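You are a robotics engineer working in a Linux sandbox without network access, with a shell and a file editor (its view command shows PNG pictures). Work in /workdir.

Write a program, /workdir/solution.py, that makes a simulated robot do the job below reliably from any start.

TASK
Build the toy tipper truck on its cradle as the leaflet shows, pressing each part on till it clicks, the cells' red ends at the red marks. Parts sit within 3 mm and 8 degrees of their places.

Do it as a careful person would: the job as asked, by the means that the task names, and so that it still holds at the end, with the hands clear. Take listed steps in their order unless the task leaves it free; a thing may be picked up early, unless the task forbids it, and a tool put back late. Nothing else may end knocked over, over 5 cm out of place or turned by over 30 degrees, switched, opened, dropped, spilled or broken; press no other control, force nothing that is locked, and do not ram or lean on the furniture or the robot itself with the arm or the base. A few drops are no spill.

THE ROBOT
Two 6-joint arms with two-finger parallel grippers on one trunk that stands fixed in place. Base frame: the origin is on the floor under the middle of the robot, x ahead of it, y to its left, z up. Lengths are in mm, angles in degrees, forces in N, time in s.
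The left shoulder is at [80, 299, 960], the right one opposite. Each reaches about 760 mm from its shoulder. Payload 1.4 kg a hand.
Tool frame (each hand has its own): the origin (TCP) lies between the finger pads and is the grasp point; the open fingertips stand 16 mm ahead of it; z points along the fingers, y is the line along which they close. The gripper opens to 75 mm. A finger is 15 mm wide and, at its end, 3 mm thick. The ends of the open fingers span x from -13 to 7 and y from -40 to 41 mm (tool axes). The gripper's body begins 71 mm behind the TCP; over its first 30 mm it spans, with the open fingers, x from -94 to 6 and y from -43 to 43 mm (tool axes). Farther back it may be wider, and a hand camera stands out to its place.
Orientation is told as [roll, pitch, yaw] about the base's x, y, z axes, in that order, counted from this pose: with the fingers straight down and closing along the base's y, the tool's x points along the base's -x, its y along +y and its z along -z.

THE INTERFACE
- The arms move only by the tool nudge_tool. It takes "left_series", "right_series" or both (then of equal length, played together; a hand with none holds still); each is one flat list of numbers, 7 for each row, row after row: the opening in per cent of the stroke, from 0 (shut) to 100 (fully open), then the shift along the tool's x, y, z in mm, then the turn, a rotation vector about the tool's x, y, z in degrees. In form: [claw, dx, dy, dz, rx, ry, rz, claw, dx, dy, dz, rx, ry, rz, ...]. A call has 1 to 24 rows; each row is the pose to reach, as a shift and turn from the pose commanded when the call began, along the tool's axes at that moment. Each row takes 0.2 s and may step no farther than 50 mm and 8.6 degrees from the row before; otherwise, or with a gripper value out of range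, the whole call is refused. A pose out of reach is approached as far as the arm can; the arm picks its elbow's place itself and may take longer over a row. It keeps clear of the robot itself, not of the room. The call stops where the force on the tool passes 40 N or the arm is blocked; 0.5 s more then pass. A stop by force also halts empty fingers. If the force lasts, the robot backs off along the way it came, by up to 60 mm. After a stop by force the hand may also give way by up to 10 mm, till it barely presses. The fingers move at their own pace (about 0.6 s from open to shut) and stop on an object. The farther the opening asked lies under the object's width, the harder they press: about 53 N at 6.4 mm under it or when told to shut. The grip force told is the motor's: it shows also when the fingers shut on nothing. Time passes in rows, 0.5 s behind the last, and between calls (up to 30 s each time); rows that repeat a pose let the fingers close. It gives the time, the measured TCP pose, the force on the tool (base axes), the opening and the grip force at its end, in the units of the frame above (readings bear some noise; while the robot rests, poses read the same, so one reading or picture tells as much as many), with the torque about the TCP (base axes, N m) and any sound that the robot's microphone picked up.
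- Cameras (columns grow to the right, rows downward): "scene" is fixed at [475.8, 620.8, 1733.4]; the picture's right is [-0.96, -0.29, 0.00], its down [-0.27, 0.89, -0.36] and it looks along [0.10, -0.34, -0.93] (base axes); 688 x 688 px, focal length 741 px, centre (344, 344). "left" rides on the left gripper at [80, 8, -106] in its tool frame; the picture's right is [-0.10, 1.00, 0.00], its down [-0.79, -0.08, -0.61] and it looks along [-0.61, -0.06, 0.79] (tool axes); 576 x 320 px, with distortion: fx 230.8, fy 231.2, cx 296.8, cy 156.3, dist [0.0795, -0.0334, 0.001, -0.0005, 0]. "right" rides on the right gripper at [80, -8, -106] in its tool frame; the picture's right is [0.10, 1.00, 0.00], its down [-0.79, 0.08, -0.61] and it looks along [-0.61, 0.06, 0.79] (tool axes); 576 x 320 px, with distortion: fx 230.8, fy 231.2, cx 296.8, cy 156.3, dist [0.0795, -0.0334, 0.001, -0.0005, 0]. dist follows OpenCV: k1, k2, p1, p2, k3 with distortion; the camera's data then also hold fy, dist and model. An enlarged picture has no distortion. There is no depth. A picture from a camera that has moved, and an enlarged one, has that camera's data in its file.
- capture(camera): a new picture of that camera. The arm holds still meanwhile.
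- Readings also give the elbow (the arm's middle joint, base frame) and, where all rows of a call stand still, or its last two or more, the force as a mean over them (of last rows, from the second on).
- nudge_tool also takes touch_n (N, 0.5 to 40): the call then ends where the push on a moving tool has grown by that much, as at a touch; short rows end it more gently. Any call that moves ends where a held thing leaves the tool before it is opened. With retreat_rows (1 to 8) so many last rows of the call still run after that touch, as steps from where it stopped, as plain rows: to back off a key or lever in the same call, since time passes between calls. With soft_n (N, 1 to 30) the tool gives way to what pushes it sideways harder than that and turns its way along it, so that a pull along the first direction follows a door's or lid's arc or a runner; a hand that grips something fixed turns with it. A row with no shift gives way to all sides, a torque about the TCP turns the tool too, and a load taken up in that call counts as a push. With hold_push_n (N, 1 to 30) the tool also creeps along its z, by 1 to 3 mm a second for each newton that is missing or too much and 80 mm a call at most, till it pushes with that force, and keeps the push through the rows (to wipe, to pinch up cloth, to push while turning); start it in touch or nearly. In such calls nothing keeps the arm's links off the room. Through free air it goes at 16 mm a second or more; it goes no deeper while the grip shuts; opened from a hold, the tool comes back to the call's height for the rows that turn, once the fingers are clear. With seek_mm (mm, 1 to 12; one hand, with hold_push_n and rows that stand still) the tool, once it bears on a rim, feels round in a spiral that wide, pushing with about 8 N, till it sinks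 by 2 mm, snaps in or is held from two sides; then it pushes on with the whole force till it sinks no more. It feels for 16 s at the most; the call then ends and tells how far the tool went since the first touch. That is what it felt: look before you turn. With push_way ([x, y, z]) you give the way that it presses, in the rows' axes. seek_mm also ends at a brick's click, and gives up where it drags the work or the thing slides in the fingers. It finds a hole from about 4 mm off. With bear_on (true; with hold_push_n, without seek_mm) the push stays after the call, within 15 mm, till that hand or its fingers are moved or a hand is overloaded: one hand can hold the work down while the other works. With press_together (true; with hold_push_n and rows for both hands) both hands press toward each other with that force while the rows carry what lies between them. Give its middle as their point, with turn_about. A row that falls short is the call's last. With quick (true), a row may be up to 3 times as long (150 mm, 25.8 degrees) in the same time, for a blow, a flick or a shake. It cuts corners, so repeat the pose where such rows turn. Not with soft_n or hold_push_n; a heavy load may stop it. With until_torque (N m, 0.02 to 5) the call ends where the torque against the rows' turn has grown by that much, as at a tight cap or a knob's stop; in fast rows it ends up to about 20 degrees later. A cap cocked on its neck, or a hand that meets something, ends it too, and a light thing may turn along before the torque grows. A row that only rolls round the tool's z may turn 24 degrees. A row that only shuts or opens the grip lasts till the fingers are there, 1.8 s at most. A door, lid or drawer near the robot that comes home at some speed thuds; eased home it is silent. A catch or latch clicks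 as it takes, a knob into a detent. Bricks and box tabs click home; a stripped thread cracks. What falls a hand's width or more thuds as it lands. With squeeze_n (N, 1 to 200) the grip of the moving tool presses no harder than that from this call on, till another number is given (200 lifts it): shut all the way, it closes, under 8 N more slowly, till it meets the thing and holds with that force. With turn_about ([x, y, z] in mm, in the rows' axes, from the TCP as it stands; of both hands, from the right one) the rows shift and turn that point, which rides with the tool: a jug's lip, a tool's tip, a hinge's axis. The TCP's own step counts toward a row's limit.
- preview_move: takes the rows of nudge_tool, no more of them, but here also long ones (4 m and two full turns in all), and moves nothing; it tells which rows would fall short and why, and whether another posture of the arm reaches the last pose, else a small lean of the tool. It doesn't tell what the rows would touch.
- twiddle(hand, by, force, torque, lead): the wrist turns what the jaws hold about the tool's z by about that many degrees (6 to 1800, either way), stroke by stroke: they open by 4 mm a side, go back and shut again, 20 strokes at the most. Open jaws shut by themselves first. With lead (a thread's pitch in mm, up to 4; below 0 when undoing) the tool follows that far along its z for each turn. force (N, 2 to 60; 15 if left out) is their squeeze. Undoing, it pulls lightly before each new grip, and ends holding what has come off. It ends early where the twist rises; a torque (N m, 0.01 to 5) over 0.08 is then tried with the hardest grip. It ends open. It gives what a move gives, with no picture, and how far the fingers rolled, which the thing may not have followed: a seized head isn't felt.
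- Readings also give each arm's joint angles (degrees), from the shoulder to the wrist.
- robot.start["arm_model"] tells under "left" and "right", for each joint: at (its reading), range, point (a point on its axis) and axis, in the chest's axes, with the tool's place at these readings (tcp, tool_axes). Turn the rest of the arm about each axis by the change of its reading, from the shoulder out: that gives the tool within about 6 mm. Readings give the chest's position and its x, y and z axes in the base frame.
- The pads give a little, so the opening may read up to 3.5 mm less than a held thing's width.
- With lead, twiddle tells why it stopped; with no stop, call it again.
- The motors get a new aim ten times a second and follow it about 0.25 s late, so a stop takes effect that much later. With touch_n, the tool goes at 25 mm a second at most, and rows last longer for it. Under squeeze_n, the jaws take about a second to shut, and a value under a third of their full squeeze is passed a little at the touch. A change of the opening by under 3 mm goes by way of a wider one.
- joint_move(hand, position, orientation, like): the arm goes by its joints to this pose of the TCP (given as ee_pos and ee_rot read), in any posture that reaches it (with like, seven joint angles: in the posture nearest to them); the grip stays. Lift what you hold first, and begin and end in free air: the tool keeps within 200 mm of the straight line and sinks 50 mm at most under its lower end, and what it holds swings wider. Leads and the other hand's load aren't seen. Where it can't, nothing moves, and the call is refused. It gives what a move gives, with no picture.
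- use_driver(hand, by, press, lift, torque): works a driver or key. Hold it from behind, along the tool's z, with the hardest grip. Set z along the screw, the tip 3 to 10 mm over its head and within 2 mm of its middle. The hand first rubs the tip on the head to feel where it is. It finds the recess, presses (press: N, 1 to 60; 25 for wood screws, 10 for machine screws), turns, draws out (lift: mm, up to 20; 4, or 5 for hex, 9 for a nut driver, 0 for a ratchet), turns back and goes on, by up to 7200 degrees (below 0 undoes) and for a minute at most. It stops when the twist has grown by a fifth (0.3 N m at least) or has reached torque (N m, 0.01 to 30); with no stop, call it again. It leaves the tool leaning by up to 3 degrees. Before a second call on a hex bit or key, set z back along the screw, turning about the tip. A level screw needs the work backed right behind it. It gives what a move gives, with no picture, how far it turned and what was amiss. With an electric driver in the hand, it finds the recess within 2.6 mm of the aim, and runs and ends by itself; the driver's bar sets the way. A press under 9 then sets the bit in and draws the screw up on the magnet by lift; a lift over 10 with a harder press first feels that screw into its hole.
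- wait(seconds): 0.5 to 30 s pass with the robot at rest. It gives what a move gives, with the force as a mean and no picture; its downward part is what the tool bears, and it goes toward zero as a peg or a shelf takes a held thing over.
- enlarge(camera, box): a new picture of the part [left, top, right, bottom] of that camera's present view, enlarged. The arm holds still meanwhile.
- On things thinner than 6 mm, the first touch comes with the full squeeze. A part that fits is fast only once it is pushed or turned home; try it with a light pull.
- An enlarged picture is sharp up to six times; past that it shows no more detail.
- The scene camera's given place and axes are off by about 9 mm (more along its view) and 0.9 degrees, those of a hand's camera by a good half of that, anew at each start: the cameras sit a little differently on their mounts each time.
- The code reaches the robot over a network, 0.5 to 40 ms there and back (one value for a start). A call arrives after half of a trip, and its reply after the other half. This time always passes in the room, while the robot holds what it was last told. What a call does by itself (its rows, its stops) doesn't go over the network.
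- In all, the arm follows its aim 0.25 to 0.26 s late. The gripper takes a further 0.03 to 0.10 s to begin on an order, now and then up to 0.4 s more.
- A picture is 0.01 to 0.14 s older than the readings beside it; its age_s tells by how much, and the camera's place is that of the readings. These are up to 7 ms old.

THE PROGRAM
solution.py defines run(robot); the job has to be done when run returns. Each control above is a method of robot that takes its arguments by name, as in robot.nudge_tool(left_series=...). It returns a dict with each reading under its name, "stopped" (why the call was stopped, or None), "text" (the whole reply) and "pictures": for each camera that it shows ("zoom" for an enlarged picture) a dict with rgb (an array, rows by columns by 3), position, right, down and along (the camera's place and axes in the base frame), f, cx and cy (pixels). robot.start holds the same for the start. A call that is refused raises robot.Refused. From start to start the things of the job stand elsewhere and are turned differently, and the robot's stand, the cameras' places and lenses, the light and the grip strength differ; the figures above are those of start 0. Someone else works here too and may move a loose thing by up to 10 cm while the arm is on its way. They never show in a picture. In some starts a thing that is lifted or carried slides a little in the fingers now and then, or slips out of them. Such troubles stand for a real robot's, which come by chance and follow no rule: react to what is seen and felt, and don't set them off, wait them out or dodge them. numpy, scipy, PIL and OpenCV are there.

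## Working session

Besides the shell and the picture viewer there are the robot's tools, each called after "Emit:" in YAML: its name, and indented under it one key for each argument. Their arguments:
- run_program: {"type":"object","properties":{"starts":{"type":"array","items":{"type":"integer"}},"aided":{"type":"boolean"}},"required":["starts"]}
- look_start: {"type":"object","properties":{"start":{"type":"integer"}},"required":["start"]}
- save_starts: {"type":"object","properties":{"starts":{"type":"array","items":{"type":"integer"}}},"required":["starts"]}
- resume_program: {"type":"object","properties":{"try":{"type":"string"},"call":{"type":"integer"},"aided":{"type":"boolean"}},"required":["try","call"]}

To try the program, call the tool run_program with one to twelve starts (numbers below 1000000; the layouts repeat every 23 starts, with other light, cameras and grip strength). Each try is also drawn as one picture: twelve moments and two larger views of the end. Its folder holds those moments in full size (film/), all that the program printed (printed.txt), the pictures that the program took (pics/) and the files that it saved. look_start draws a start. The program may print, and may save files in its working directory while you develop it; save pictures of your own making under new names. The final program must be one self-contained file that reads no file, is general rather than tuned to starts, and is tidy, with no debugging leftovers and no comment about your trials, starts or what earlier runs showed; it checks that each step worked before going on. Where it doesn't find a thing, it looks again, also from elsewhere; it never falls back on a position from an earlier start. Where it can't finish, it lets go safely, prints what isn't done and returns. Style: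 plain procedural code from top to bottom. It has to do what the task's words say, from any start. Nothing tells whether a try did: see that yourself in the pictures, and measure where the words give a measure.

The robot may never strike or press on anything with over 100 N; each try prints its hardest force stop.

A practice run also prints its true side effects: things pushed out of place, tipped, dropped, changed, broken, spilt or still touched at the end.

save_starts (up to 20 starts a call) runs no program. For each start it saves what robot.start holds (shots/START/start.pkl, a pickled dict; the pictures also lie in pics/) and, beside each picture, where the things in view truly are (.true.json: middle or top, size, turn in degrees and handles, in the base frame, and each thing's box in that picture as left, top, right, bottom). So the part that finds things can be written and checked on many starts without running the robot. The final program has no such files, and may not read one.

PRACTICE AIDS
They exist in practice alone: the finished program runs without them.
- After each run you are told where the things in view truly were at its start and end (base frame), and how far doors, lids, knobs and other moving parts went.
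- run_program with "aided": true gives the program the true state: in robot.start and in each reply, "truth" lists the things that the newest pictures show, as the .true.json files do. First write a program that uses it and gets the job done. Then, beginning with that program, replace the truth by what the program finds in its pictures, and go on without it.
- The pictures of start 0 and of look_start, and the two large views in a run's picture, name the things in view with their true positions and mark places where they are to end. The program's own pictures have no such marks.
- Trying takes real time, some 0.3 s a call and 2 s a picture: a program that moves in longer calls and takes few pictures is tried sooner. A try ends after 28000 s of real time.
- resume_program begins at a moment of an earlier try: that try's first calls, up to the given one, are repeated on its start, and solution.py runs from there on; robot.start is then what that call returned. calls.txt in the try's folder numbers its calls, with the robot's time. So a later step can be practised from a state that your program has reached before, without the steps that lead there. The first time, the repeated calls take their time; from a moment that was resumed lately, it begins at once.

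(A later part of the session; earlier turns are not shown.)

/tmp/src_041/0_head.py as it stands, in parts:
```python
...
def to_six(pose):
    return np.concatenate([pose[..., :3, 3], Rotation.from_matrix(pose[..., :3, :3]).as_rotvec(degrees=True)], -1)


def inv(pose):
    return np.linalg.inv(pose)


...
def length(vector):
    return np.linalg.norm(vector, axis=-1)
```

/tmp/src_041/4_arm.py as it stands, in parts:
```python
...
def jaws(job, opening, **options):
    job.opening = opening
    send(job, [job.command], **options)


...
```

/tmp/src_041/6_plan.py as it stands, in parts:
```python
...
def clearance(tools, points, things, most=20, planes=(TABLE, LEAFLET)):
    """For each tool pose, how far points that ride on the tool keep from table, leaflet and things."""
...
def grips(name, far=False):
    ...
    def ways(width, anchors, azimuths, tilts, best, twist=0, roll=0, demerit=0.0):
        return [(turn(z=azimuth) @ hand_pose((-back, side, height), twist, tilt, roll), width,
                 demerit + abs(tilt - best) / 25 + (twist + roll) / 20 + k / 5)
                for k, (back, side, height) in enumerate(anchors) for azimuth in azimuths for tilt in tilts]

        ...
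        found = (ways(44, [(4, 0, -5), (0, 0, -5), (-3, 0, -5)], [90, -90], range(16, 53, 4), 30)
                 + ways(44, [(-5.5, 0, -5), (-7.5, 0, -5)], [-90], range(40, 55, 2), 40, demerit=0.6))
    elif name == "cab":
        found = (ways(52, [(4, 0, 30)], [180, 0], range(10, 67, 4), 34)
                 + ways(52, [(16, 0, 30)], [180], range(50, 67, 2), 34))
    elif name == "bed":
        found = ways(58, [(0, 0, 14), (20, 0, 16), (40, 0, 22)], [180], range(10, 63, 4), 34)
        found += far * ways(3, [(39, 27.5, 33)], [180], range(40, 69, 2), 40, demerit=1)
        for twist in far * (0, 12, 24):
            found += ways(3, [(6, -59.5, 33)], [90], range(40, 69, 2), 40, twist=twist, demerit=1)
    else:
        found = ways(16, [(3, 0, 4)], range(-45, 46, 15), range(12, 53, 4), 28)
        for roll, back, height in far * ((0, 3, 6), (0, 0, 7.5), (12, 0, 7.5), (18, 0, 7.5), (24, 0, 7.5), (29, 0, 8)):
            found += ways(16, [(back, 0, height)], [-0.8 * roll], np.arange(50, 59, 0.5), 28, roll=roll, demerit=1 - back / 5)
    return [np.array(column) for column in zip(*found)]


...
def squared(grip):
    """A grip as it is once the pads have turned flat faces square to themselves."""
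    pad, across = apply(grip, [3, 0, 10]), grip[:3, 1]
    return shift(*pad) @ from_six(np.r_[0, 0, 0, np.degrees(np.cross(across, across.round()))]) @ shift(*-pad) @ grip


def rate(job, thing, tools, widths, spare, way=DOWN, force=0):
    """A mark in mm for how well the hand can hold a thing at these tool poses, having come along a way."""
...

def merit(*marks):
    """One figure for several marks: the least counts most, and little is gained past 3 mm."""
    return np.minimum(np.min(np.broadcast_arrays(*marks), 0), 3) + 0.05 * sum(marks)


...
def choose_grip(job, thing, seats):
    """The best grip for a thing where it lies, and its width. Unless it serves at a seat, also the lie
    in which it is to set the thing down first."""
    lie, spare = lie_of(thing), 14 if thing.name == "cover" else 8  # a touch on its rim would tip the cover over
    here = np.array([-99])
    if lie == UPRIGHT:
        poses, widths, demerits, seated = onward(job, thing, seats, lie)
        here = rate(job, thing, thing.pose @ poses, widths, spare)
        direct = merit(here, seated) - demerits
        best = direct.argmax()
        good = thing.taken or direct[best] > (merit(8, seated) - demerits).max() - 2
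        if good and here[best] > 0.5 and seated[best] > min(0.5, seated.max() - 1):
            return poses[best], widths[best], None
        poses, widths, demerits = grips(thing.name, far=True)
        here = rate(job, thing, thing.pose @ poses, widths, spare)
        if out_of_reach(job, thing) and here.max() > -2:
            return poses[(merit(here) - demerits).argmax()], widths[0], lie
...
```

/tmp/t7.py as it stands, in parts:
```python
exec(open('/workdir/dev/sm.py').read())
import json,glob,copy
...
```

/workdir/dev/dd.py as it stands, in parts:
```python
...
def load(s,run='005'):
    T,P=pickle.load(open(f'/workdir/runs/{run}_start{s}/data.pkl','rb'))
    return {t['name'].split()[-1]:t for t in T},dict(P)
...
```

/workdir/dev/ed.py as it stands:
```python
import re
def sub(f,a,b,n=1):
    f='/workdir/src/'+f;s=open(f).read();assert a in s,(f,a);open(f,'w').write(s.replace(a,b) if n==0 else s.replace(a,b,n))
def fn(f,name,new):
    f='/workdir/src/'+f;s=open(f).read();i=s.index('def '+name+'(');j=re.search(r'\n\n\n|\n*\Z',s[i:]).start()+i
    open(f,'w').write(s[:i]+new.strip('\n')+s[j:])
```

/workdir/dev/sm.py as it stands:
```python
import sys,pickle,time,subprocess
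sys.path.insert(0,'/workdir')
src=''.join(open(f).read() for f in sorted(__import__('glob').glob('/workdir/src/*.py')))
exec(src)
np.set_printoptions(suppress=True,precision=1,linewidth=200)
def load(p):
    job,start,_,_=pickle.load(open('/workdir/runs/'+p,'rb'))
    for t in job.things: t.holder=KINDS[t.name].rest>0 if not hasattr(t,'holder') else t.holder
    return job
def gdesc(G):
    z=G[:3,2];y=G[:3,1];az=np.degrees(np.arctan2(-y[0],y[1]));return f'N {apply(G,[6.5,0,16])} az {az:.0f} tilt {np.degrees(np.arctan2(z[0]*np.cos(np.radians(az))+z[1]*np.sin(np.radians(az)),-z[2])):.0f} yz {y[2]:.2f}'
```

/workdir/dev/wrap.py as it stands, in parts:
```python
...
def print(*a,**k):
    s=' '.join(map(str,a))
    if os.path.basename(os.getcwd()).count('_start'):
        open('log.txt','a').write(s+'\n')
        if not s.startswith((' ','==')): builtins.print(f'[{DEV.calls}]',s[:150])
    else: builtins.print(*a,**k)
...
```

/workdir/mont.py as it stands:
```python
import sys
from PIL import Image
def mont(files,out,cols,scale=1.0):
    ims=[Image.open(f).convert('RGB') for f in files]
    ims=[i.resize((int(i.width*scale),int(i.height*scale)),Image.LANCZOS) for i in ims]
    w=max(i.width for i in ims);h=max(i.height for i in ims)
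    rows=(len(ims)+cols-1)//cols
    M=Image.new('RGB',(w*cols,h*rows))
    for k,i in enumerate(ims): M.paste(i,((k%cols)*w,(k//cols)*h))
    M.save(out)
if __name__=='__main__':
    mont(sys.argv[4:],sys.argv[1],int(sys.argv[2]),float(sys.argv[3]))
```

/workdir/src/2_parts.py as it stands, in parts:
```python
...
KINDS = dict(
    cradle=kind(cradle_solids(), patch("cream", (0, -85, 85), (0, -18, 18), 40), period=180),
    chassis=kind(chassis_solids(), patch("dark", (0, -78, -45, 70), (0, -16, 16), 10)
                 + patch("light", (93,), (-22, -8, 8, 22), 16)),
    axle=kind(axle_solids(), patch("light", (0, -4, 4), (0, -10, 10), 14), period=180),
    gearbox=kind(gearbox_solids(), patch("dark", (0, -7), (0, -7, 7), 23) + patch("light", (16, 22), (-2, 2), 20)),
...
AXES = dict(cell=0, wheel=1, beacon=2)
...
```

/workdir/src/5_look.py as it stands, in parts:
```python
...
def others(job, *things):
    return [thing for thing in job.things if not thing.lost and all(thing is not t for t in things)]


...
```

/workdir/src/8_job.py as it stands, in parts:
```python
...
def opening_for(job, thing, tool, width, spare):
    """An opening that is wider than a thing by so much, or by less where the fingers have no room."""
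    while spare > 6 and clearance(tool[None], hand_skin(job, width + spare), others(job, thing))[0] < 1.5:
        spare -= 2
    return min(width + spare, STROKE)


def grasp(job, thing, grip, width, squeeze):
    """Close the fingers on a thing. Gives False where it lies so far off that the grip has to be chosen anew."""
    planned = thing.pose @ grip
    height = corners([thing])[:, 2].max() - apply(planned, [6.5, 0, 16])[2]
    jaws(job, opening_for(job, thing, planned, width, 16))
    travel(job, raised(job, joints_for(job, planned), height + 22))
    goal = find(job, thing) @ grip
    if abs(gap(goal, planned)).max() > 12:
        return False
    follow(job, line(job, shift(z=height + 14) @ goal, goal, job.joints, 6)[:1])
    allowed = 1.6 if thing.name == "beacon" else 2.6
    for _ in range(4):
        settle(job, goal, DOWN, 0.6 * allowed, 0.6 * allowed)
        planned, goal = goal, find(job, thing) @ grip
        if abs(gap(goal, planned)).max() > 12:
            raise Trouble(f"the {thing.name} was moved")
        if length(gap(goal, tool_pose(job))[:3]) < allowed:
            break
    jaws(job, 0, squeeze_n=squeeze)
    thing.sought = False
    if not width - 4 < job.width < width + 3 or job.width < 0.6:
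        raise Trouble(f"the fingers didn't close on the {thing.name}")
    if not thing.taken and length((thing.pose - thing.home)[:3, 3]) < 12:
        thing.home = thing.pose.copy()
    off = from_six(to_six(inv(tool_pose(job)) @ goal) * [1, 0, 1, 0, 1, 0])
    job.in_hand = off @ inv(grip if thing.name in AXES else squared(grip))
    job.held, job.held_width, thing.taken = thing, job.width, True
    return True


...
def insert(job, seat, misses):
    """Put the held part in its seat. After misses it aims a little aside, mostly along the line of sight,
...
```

```bash
cd /workdir; python3 - <<'E'
import sys;sys.path.insert(0,'/workdir/dev')
from ed import *
sub('6_plan.py','''def merit(*marks):''','''def rate_swing(job, thing, poses):
    """A mark for grips that meet a flat face askew: the thing swings square as the fingers close."""
    swings = np.array([pose @ inv(squared(pose)) for pose in poses])
    angles = length(to_six(swings)[:, 3:])
    free = clearance(thing.pose @ swings, KINDS[thing.name].skin, others(job, thing), 20, []) - 14
    return np.where((angles > 1) & (thing.name not in AXES), np.minimum(free, 3 - angles / 16), 8)


def merit(*marks):''')
sub('6_plan.py','''        here = rate(job, thing, thing.pose @ poses, widths, spare)
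        if out_of_reach''','''        here = np.minimum(rate(job, thing, thing.pose @ poses, widths, spare), rate_swing(job, thing, poses))
        if out_of_reach''')
sub('6_plan.py','''        for twist in far * (0, 12, 24):
            found += ways(3, [(6, -59.5, 33)], [90], range(40, 69, 2), 40, twist=twist, demerit=1)''','''        for twist in far * (0, 6, 12, 18, 24):
            found += ways(3, [(6, twist / 7 - 59.5, 33)], [90], range(40, 69, 2), 40, twist=twist, demerit=1)''')
sub('8_job.py','''    jaws(job, opening_for(job, thing, planned, width, 16))''','''    jaws(job, opening_for(job, thing, planned, width, 24 if width < 6 else 16))''')
E
python3 /tmp/t7.py bed
```

```text
0 bed     [-257.    5.] h0 w3 stage  N [58.6 -6.  33. ] az 96 tilt 62 yz 0.00 e37 room 16 cl 6.9 sw 23 spare 16 0s
1 bed     [-212.    6.] h2 w3 stage  N [59.5 -6.  33. ] az 90 tilt 62 yz 0.00 e59 room 36 cl 9.0 sw 29 spare 16 0s
2 bed     [-233.   22.] h0 w3 stage  N [57.8 -6.  33. ] az 102 tilt 58 yz 0.00 e46 room 26 cl 9.0 sw 40 spare 16 0s
3 bed     [-236.    8.] h-2 w3 stage  N [57.8 -6.  33. ] az 102 tilt 56 yz 0.00 e47 room 26 cl 9.0 sw 35 spare 16 0s
4 bed     [-196.   16.] h-10 w3 stage  N [ 39.  -27.5  33. ] az 180 tilt 58 yz 0.00 e42 room 20 cl 2.2 sw 17 spare 16 0s
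5 bed     [-199.   26.] h1 w3 stage  N [58.6 -6.  33. ] az 96 tilt 56 yz 0.00 e54 room 33 cl 3.2 sw 17 spare 16 0s
6 bed     [-253.    9.] h-4 w3 stage  N [56.1 -6.  33. ] az 114 tilt 60 yz 0.00 e44 room 22 cl 9.0 sw 27 spare 16 0s
7 bed     [-196.    8.] h1 w3 stage  N [59.5 -6.  33. ] az 90 tilt 58 yz 0.00 e58 room 37 cl 9.0 sw 17 spare 16 0s
8 bed     [-248.    7.] h-2 w3 stage  N [57.8 -6.  33. ] az 102 tilt 60 yz 0.00 e51 room 31 cl 9.0 sw 40 spare 16 0s
9 bed     [-246.   25.] h13 w3 stage  N [58.6 -6.  33. ] az 96 tilt 62 yz 0.00 e50 room 28 cl 8.4 sw 40 spare 16 0s
10 bed     [-209.   14.] h-6 w3 stage  N [57.8 -6.  33. ] az 102 tilt 56 yz 0.00 e52 room 30 cl 9.0 sw 30 spare 16 0s
11 bed     [-212.   17.] h3 w3 stage  N [59.5 -6.  33. ] az 90 tilt 60 yz 0.00 e58 room 38 cl 7.9 sw 31 spare 16 0s
12 bed     [-219.   20.] h5 w3 stage  N [57.8 -6.  33. ] az 102 tilt 58 yz 0.00 e49 room 28 cl 6.1 sw 29 spare 16 0s
13 bed     [-238.   32.] h4 w3 stage  N [57.8 -6.  33. ] az 102 tilt 60 yz 0.00 e51 room 31 cl 9.0 sw 40 spare 16 0s
15 bed     [-244.   25.] h4 w3 stage  N [57.8 -6.  33. ] az 102 tilt 64 yz 0.00 e47 room 26 cl 4.0 sw 19 spare 16 0s
16 bed     [-238.   15.] h-1 w3 stage  N [57.8 -6.  33. ] az 102 tilt 64 yz 0.00 e50 room 29 cl 4.0 sw 40 spare 16 0s
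17 bed     [-243.    8.] h2 w3 stage  N [58.6 -6.  33. ] az 96 tilt 64 yz 0.00 e44 room 22 cl 4.0 sw 24 spare 16 0s
18 bed     [-204.   11.] h4 w3 stage  N [59.5 -6.  33. ] az 90 tilt 62 yz 0.00 e56 room 35 cl 8.9 sw 22 spare 16 0s
19 bed     [-187.   13.] h0 w3 stage  N [59.5 -6.  33. ] az 90 tilt 62 yz 0.00 e59 room 36 cl 9.0 sw 9 spare 16 0s
20 bed     [-218.   18.] h13 w3 stage  N [58.6 -6.  33. ] az 96 tilt 58 yz 0.00 e53 room 32 cl 6.9 sw 31 spare 16 0s
21 bed     [-227.   35.] h-4 w3 stage  N [56.9 -6.  33. ] az 108 tilt 62 yz 0.00 e49 room 28 cl 9.0 sw 40 spare 16 1s
22 bed     [-282.   -7.] h0 w3 stage  N [56.1 -6.  33. ] az 114 tilt 62 yz 0.00 e44 room 23 cl 9.0 sw 26 spare 16 0s
```

```bash
cd /workdir; python3 /tmp/t7.py chassis,axle,gearbox,cover,cab,beacon 12 13 15 16 17 18 19 20 21 22 | cut -c1-150
```

```text
12 chassis [  7. -87.] h3 w54 direct N [50.  0.  8.] az 180 tilt 38 yz 0.00 e93 room 45 cl 8.0 sw 17 spare 16 0s
12 axle    [  39. -171.] h106 w30 direct N [-6.   0.   8.5] az -0 tilt 28 yz 0.00 e118 room 56 cl 8.5 sw 34 spare 16 0s
12 gearbox [ -69. -181.] h105 w26 stage  N [-6.  -0.  12.5] az -0 tilt 20 yz 0.00 e83 room 57 cl 9.0 sw 40 spare 16 0s
12 cover   [-238. -128.] h-6 w54 direct N [6. 0. 9.] az 180 tilt 50 yz 0.00 e58 room 37 cl 9.0 sw 24 spare 16 0s
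12 cab     [-125.  -76.] h-6 w52 direct N [ 4.  0. 30.] az 180 tilt 42 yz 0.00 e66 room 45 cl 4.7 sw 21 spare 16 0s
12 beacon  [-246.  -68.] h144 w16 stage  N [-3.  0.  6.] az -0 tilt 52 yz 0.00 e48 room 26 cl 2.2 sw 40 spare 16 0s
13 chassis [  3. -79.] h5 w54 direct N [50.  0.  8.] az 180 tilt 30 yz 0.00 e89 room 52 cl 4.3 sw 16 spare 14 0s
13 axle    [  44. -179.] h104 w30 direct N [-6.  -0.   8.5] az -0 tilt 28 yz 0.00 e124 room 49 cl 8.5 sw 19 spare 16 0s
13 gearbox [ -47. -187.] h73 w26 stage  N [-6.   0.  12.5] az -0 tilt 20 yz 0.00 e89 room 48 cl 9.0 sw 40 spare 16 0s
13 cover   [-200. -164.] h-12 w54 direct N [ 6. -0.  9.] az 180 tilt 38 yz 0.00 e76 room 56 cl 9.0 sw 40 spare 16 0s
13 cab     [-169.  -69.] h-5 w52 direct N [ 4.  0. 30.] az 180 tilt 42 yz 0.00 e58 room 37 cl 9.0 sw 40 spare 16 0s
13 beacon  [-291. -139.] h151 w16 direct N [-3. -0.  4.] az -0 tilt 52 yz 0.00 e60 room 40 cl 4.0 sw 40 spare 16 0s
15 chassis [  0. -87.] h-2 w54 direct N [50. -0.  8.] az 180 tilt 34 yz 0.00 e98 room 51 cl 8.0 sw 26 spare 16 0s
15 axle    [  58. -164.] h66 w30 direct N [-6.   0.   8.5] az 0 tilt 28 yz 0.00 e109 room 51 cl 8.5 sw 29 spare 16 0s
15 gearbox [ -35. -181.] h105 w26 stage  N [-6.  -0.  12.5] az -0 tilt 20 yz 0.00 e94 room 62 cl 9.0 sw 40 spare 16 0s
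15 cover   [-185. -159.] h23 w54 direct N [6. 0. 9.] az 180 tilt 46 yz 0.00 e58 room 37 cl 9.0 sw 34 spare 16 0s
15 cab     [-182.  -57.] h-18 w52 direct N [ 4. -0. 30.] az 180 tilt 46 yz 0.00 e58 room 37 cl 9.0 sw 23 spare 16 0s
15 beacon  [-274.  -52.] h142 w16 stage  N [-3.  0.  6.] az 0 tilt 56 yz 0.00 e32 room 11 cl 1.2 sw 40 spare 6 0s
16 chassis [-20. -85.] h-2 w54 direct N [50.  0.  8.] az 180 tilt 34 yz 0.00 e94 room 52 cl 8.0 sw 24 spare 16 0s
16 axle    [  66. -218.] h85 w30 direct N [-6.  -0.   8.5] az -0 tilt 28 yz 0.00 e127 room 47 cl 8.5 sw 18 spare 16 0s
16 gearbox [ -29. -217.] h93 w26 stage  N [-6.  -0.  12.5] az 0 tilt 20 yz 0.00 e100 room 61 cl 9.0 sw 40 spare 16 0s
16 cover   [-214. -159.] h-14 w54 direct N [6. 0. 9.] az 180 tilt 42 yz 0.00 e71 room 50 cl 9.0 sw 25 spare 16 0s
16 cab     [-189.  -79.] h6 w52 direct N [16.  0. 30.] az 180 tilt 54 yz 0.00 e60 room 38 cl 8.0 sw 36 spare 16 0s
16 beacon  [-260.  -88.] h143 w16 direct N [-3. -0.  4.] az -0 tilt 52 yz 0.00 e50 room 29 cl 4.0 sw 40 spare 16 0s
17 chassis [ -11. -103.] h3 w54 direct N [50. -0.  8.] az 180 tilt 34 yz 0.00 e97 room 50 cl 8.0 sw 38 spare 16 0s
17 axle    [   6. -199.] h82 w30 direct N [-6.   0.   8.5] az -0 tilt 28 yz 0.00 e109 room 55 cl 8.5 sw 26 spare 16 0s
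17 gearbox [ -83. -208.] h76 w26 stage  N [-6.   0.  12.5] az 0 tilt 20 yz 0.00 e77 room 43 cl 9.0 sw 40 spare 16 0s
17 cover   [-204. -172.] h-26 w54 direct N [ 6. -0.  9.] az 180 tilt 42 yz 0.00 e80 room 59 cl 9.0 sw 31 spare 16 0s
17 cab     [-181.  -81.] h4 w52 direct N [16. -0. 30.] az 180 tilt 50 yz 0.00 e60 room 39 cl 9.0 sw 36 spare 16 0s
17 beacon  [-259.  -58.] h141 w16 stage  N [-3. -0.  6.] az -0 tilt 55 yz 0.00 e46 room 25 cl 2.7 sw 40 spare 16 0s
18 chassis [  -2. -105.] h0 w54 direct N [50.  0.  8.] az 180 tilt 34 yz 0.00 e101 room 51 cl 8.0 sw 22 spare 16 0s
18 axle    [  43. -182.] h85 w30 direct N [-6.  -0.   8.5] az -0 tilt 28 yz 0.00 e116 room 58 cl 8.5 sw 10 spare 16 0s
18 gearbox [ -40. -189.] h91 w26 stage  N [-6.   0.  12.5] az -0 tilt 20 yz 0.00 e91 room 57 cl 9.0 sw 40 spare 16 0s
18 cover   [-175. -173.] h10 w54 direct N [ 6. -0.  9.] az 180 tilt 42 yz 0.00 e76 room 50 cl 9.0 sw 40 spare 16 0s
18 cab     [-187.  -72.] h-1 w52 direct N [16. -0. 30.] az 180 tilt 50 yz 0.00 e60 room 39 cl 9.0 sw 27 spare 16 0s
18 beacon  [-262.  -97.] h144 w16 direct N [-3.  0.  4.] az -0 tilt 52 yz 0.00 e53 room 31 cl 4.0 sw 40 spare 16 0s
19 chassis [ 12. -85.] h2 w54 direct N [50. -0.  8.] az 180 tilt 34 yz 0.00 e95 room 49 cl 8.0 sw 16 spare 16 0s
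19 axle    [  74. -165.] h64 w30 direct N [-6.  -0.   8.5] az -0 tilt 28 yz 0.00 e112 room 50 cl 8.5 sw 16 spare 16 0s
19 gearbox [ -28. -191.] h73 w26 stage  N [-6.   0.  12.5] az -0 tilt 20 yz 0.00 e90 room 49 cl 9.0 sw 40 spare 16 0s
19 cover   [-183. -199.] h14 w54 direct N [ 6. -0.  9.] az 180 tilt 42 yz 0.00 e77 room 49 cl 9.0 sw 40 spare 16 0s
19 cab     [-161.  -81.] h-9 w52 direct N [ 4. -0. 30.] az 180 tilt 42 yz 0.00 e62 room 41 cl 9.0 sw 35 spare 16 0s
19 beacon  [-308.  -98.] h146 w16 stage  N [-3. -0.  6.] az 0 tilt 56 yz 0.00 e26 room 5 cl 1.2 sw 40 spare 6 0s <<<
20 chassis [ 23. -81.] h-1 w54 direct N [50.  0.  8.] az 180 tilt 34 yz 0.00 e98 room 50 cl 8.0 sw 6 spare 16 0s
20 axle    [  67. -200.] h86 w30 direct N [-6.   0.   8.5] az -0 tilt 28 yz 0.00 e125 room 49 cl 8.5 sw 21 spare 16 0s
20 gearbox [ -29. -191.] h116 w26 stage  N [-6.   0.  12.5] az 0 tilt 20 yz 0.00 e99 room 66 cl 9.0 sw 40 spare 16 0s
20 cover   [-120. -115.] h7 w54 direct N [6. 0. 9.] az 180 tilt 42 yz 0.00 e76 room 47 cl 9.0 sw 21 spare 16 0s
20 cab     [-198.  -70.] h5 w52 direct N [ 4.  0. 30.] az 180 tilt 54 yz 0.00 e49 room 28 cl 2.0 sw 32 spare 16 0s
20 beacon  [-154. -173.] h144 w16 direct N [-3. -0.  4.] az 0 tilt 28 yz 0.00 e72 room 51 cl 4.0 sw 40 spare 16 0s
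21 chassis [  2. -92.] h-8 w54 direct N [50.  0.  8.] az 180 tilt 34 yz 0.00 e104 room 53 cl 8.0 sw 25 spare 16 0s
21 axle    [  64. -189.] h114 w30 direct N [-6.  -0.   8.5] az -0 tilt 28 yz 0.00 e129 room 46 cl 8.5 sw 25 spare 16 0s
21 gearbox [ -41. -203.] h68 w26 stage  N [-6.   0.  12.5] az -0 tilt 20 yz 0.00 e87 room 42 cl 9.0 sw 40 spare 16 0s
21 cover   [-150. -178.] h-19 w54 direct N [6. 0. 9.] az 180 tilt 42 yz 0.00 e97 room 70 cl 9.0 sw 40 spare 16 0s
21 cab     [-208.  -77.] h-10 w52 direct N [16.  0. 30.] az 180 tilt 50 yz 0.00 e64 room 43 cl 9.0 sw 25 spare 16 0s
21 beacon  [-240. -131.] h145 w16 direct N [-3.  0.  4.] az 0 tilt 44 yz 0.00 e58 room 37 cl 4.0 sw 40 spare 16 0s
22 chassis [ 20. -87.] h-8 w54 direct N [50.  0.  8.] az 180 tilt 34 yz 0.00 e104 room 52 cl 8.0 sw 9 spare 16 0s
22 axle    [  19. -178.] h69 w30 direct N [-6.  -0.   8.5] az 0 tilt 28 yz 0.00 e103 room 48 cl 8.5 sw 40 spare 16 0s
22 gearbox [ -82. -191.] h82 w26 stage  N [-6.   0.  12.5] az 0 tilt 20 yz 0.00 e75 room 45 cl 9.0 sw 16 spare 16 0s
22 cover   [-170. -161.] h12 w54 direct N [ 6. -0.  9.] az 180 tilt 42 yz 0.00 e72 room 48 cl 9.0 sw 36 spare 16 0s
22 cab     [-164.  -68.] h4 w52 direct N [16. -0. 30.] az 180 tilt 50 yz 0.00 e61 room 39 cl 9.0 sw 32 spare 16 0s
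22 beacon  [-191.    1.] h134 w16 stage  N [-2.9  0.8  4. ] az -15 tilt 52 yz 0.00 e43 room 21 cl 4.0 sw 40 spare 16 0s
```

```bash
cd /workdir; python3 - <<'E'
import pickle,numpy as np
np.set_printoptions(suppress=True,precision=2,linewidth=200)
for k in range(23):
    s=pickle.load(open(f'shots/{k}/start.pkl','rb'))
    print(k,np.round(s['left_ee_pos']),np.round(s['right_ee_pos']),np.round(s['pictures']['scene']['position']),np.round(s['pictures']['scene']['along'],2),round(s['pictures']['scene']['f']))
s=pickle.load(open(f'shots/14/start.pkl','rb'))
for side in('left','right'):
    m=s['arm_model'][side];print(side,s[side+'_joint angles'],s[side+'_ee_rot'])
    for k,v in m.items(): print(k,np.array(v).tolist())
E
ls shots/14/pics; python3 mont.py v/a.png 2 1.1 shots/14/pics/*scene.png runs/041_start14/film/02*.png shots/14/pics/*right.png shots/14/pics/*left.png
```

```text
0 [ 272.  286. 1027.] [272. -18. 983.] [ 476.  621. 1733.] [ 0.1  -0.34 -0.93] 741
1 [331. 365. 982.] [272. -22. 982.] [ 554.  599. 1718.] [-0.04 -0.39 -0.92] 738
2 [ 302.  256. 1007.] [ 304. -386.  980.] [ 304.  477. 1852.] [ 0.19 -0.18 -0.97] 894
3 [289. 270. 981.] [271. -19. 982.] [ 512.  608. 1727.] [ 0.02 -0.39 -0.92] 768
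4 [317. 352. 984.] [269. -43. 982.] [ 415.  470. 1783.] [ 0.12 -0.2  -0.97] 631
5 [279. 277. 981.] [272.   3. 983.] [ 485.  596. 1693.] [ 0.1  -0.36 -0.93] 738
6 [333. 313. 982.] [ 305. -384.  978.] [ 666. 1042. 1911.] [-0.09 -0.62 -0.78] 945
7 [ 281.  279. 1029.] [272. -19. 982.] [ 440.  462. 1747.] [ 0.13 -0.21 -0.97] 568
8 [313. 296. 982.] [ 305. -384.  978.] [ 434.  542. 1836.] [ 0.12 -0.24 -0.96] 839
9 [282. 312. 982.] [272. -31. 982.] [ 378.  486. 1797.] [ 0.12 -0.2  -0.97] 712
10 [ 322.  351. 1018.] [273.   3. 982.] [ 644.  941. 1420.] [-0.1  -0.79 -0.61] 904
11 [313. 313. 982.] [ 304. -388.  980.] [ 599.  735. 1699.] [-0.04 -0.52 -0.85] 825
12 [262. 293. 981.] [273. -24. 982.] [ 420.  546. 1736.] [ 0.15 -0.27 -0.95] 786
13 [341. 339. 982.] [271. -16. 983.] [ 443.  618. 1738.] [ 0.13 -0.34 -0.93] 748
14 [312. 359. 980.] [ 302. -326.  982.] [ 596.  228. 1806.] [-0.07 -0.37 -0.93] 938
15 [ 310.  244. 1026.] [ 304. -387.  978.] [ 505.  955. 1496.] [ 0.05 -0.77 -0.64] 820
16 [284. 277. 982.] [270. -26. 982.] [ 516.  593. 1736.] [ 0.01 -0.35 -0.94] 695
17 [304. 292. 982.] [ 306. -383.  979.] [ 409.  969. 1493.] [ 0.14 -0.76 -0.64] 836
18 [ 281.  279. 1033.] [271. -43. 982.] [ 453.  574. 1733.] [ 0.1  -0.3  -0.95] 723
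19 [260. 295. 980.] [270. -35. 983.] [ 404.  459. 1760.] [ 0.08 -0.18 -0.98] 685
20 [273. 287. 981.] [268. -46. 982.] [ 437.  528. 1744.] [ 0.13 -0.29 -0.95] 857
21 [ 285.  274. 1022.] [ 304. -388.  980.] [ 314.  410. 1883.] [ 0.14 -0.12 -0.98] 945
22 [ 273.  284. 1010.] [271. -29. 983.] [ 483.  530. 1774.] [ 0.08 -0.24 -0.97] 729
left [-11.0, 7.0, 0.0, 97.2, 76.3, 90.4, -10.8] [0.3, 0.5, 0.2]
at [-11.01, 6.98, 0.0, 97.17, 76.31, 90.44, -10.83]
range [[-148.0, 173.0], [-88.0, 118.0], [0.0, 0.0], [2.0, 175.0], [-88.0, 88.0], [2.0, 178.0], [-118.0, 118.0]]
point [[60.0, 300.0, -40.9], [79.6, 303.8, 0.0], [79.6, 303.8, 0.0], [111.1, 309.9, 262.0], [358.7, 358.1, 260.3], [396.9, 365.6, 186.0], [357.8, 358.2, 151.0]]
axis [[0.0, 0.0, -1.0], [-0.191, 0.9816, 0.0], [0.0, 0.0, 0.0], [-0.191, 0.9816, 0.0], [-0.191, 0.9816, 0.0], [0.9816, 0.191, -0.0081], [0.0094, -0.006, 0.9999]]
slides [False, False, False, False, False, False, False]
tcp [312.6, 358.9, 20.5]
tool_axes [[-1.0, -0.0032, 0.0094], [-0.0031, 1.0, 0.0061], [-0.0094, 0.006, -0.9999]]
right [-5.4, 3.1, 0.0, 101.0, 75.8, 89.7, -5.9] [0.3, -0.1, 0.5]
at [-5.35, 3.09, 0.0, 101.05, 75.82, 89.69, -5.89]
range [[-148.0, 173.0], [-88.0, 118.0], [0.0, 0.0], [2.0, 175.0], [-88.0, 88.0], [2.0, 178.0], [-118.0, 118.0]]
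point [[60.0, -300.0, -40.9], [79.9, -301.8, 0.0], [79.9, -301.8, 0.0], [94.1, -303.2, 263.6], [345.2, -326.7, 261.9], [384.6, -330.4, 188.0], [345.3, -326.5, 152.6]]
axis [[0.0, 0.0, 1.0], [0.0933, 0.9956, 0.0], [0.0, 0.0, 0.0], [0.0933, 0.9956, 0.0], [0.0933, 0.9956, 0.0], [-0.9956, 0.0933, -0.0006], [0.0011, 0.0053, -1.0]]
slides [False, False, False, False, False, False, False]
tcp [301.5, -326.3, 21.6]
tool_axes [[-1.0, -0.0094, -0.0012], [-0.0094, 0.9999, 0.0053], [0.0011, 0.0053, -1.0]]
000_left.json
000_left.png
000_left.true.json
000_right.json
000_right.png
000_right.true.json
000_scene.json
000_scene.png
000_scene.true.json
```

View /workdir/v/a.png

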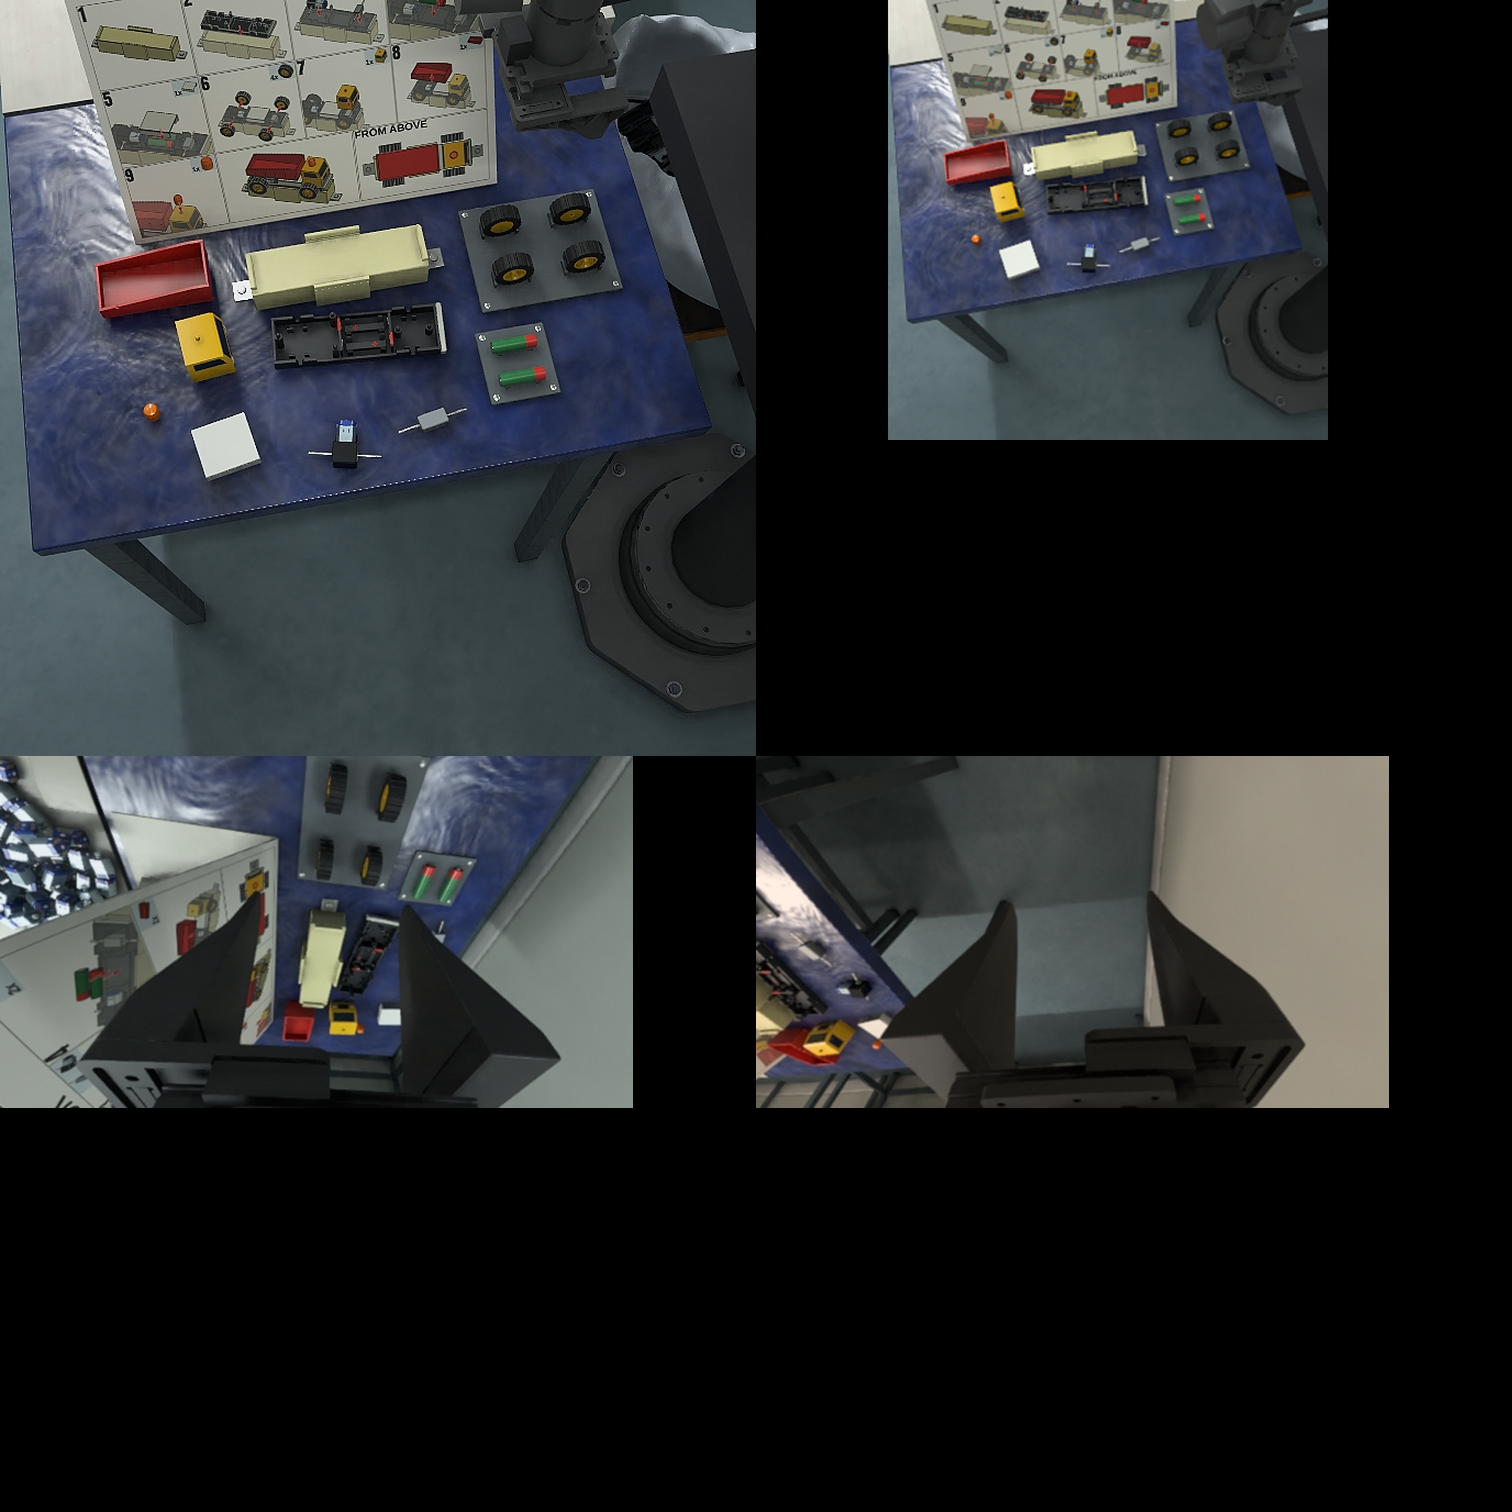

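```bash
cd /workdir; grep -n '"left\|left_\|left=\|LEAFLET\|TABLE\b\|ASIDE_OF' src/*.py | cut -c1-170; grep -n "left" dev/wrap.py dev/f1.py dev/x3.py | cut -c1-120; cat dev/ed.py
```

```text
src/4_arm.py:83:    read = shift(*reply["left_ee_pos"]) @ turn(*reply["left_ee_rot"]) @ turn(y=180)
src/4_arm.py:84:    joints = np.array(reply["left_joint angles"])[JOINTS]
src/4_arm.py:86:    job.width, job.reply = reply["left_width"], reply
src/4_arm.py:87:    job.force = job.base[:3, :3] @ reply.get("left_mean force", reply["left_wrist_force"])
src/4_arm.py:101:        take_readings(job, job.robot.nudge_tool(left_series=series.ravel().tolist(), **options))
src/4_arm.py:117:    if job.held and ("left the tool" in str(job.reply["stopped"]) or job.width < job.held_width / 3):
src/4_arm.py:130:        take_readings(job, job.robot.joint_move(hand="left", position=pose[:3, 3].tolist(), orientation=angles.tolist(),
src/5_look.py:22:def look(job, points, camera="left"):
src/5_look.py:25:    pose, least = (tool @ job.eye, 0.3) if camera == "left" else (job.scene, 0.2)
src/6_plan.py:8:TABLE = np.array([0, 0, 1, 0])
src/6_plan.py:9:LEAFLET = np.array([0, -0.866, 0.5, 54])  # the plane that the leaflet leans behind
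src/6_plan.py:17:def clearance(tools, points, things, most=20, planes=(TABLE, LEAFLET)):
src/6_plan.py:188:    return clearance(tools, hand_skin(job, min(widths.max() + 12, STROKE)), [], 8, [TABLE])
src/6_plan.py:203:    free = clearance(places, KINDS[thing.name].skin, obstacles, 12, [LEAFLET])
src/7_survey.py:7:ASIDE_OF_TABLE = shift(150, 520, 1000) @ turn(z=60) @ turn(y=180)
src/7_survey.py:105:    travel(job, solve(job.arm, ASIDE_OF_TABLE, job.joints)[0])
src/7_survey.py:115:            spot_lost(job, "left")
src/7_survey.py:202:    score -= 0.3 * (clearance(thing.pose[None], sort.skin, [], 0, [LEAFLET])[0] < -24)
src/7_survey.py:207:    return score - 0.25 * (clearance(thing.pose[None], sort.skin, others(job), 6, [LEAFLET])[0] > 5), thing.pose
src/7_survey.py:224:    view = make_view(job.robot.start["pictures"]["left"])
src/7_survey.py:278:                balance_colours(job, view, "left")
src/8_job.py:171:        return clearance(step @ way, points, others(job, job.held), 3, [LEAFLET]).min() - 0.03 * length(step[:3, 3])
src/9_run.py:6:    job = SimpleNamespace(robot=robot, arm=make_arm(robot.start, "left"), base=np.eye(4), errors=np.zeros(18),
src/9_run.py:8:                          balance=dict(scene=1, left=1), things=[new_thing(name) for name in ["cradle"] + PARTS])
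src/9_run.py:11:    job.eye = inv(tool_pose(job)) @ make_view(robot.start["pictures"]["left"]).pose
src/9_run.py:18:    jump(job, solve(job.arm, ASIDE_OF_TABLE, job.joints)[0])
dev/wrap.py:20:            t=[l for l in o['text'].split('\n') if not l.startswith(('left_','right_','clock','chest','le
dev/f1.py:9:        job.robot.nudge_tool(left_series=[min(100,(job.width+9)/.75),0,0,0,0,0,0]*2) if job.width>20 else jo
import re
def sub(f,a,b,n=1):
    f='/workdir/src/'+f;s=open(f).read();assert a in s,(f,a);open(f,'w').write(s.replace(a,b) if n==0 else s.replace(a,b,n))
def fn(f,name,new):
    f='/workdir/src/'+f;s=open(f).read();i=s.index('def '+name+'(');j=re.search(r'\n\n\n|\n*\Z',s[i:]).start()+i
    open(f,'w').write(s[:i]+new.strip('\n')+s[j:])
```

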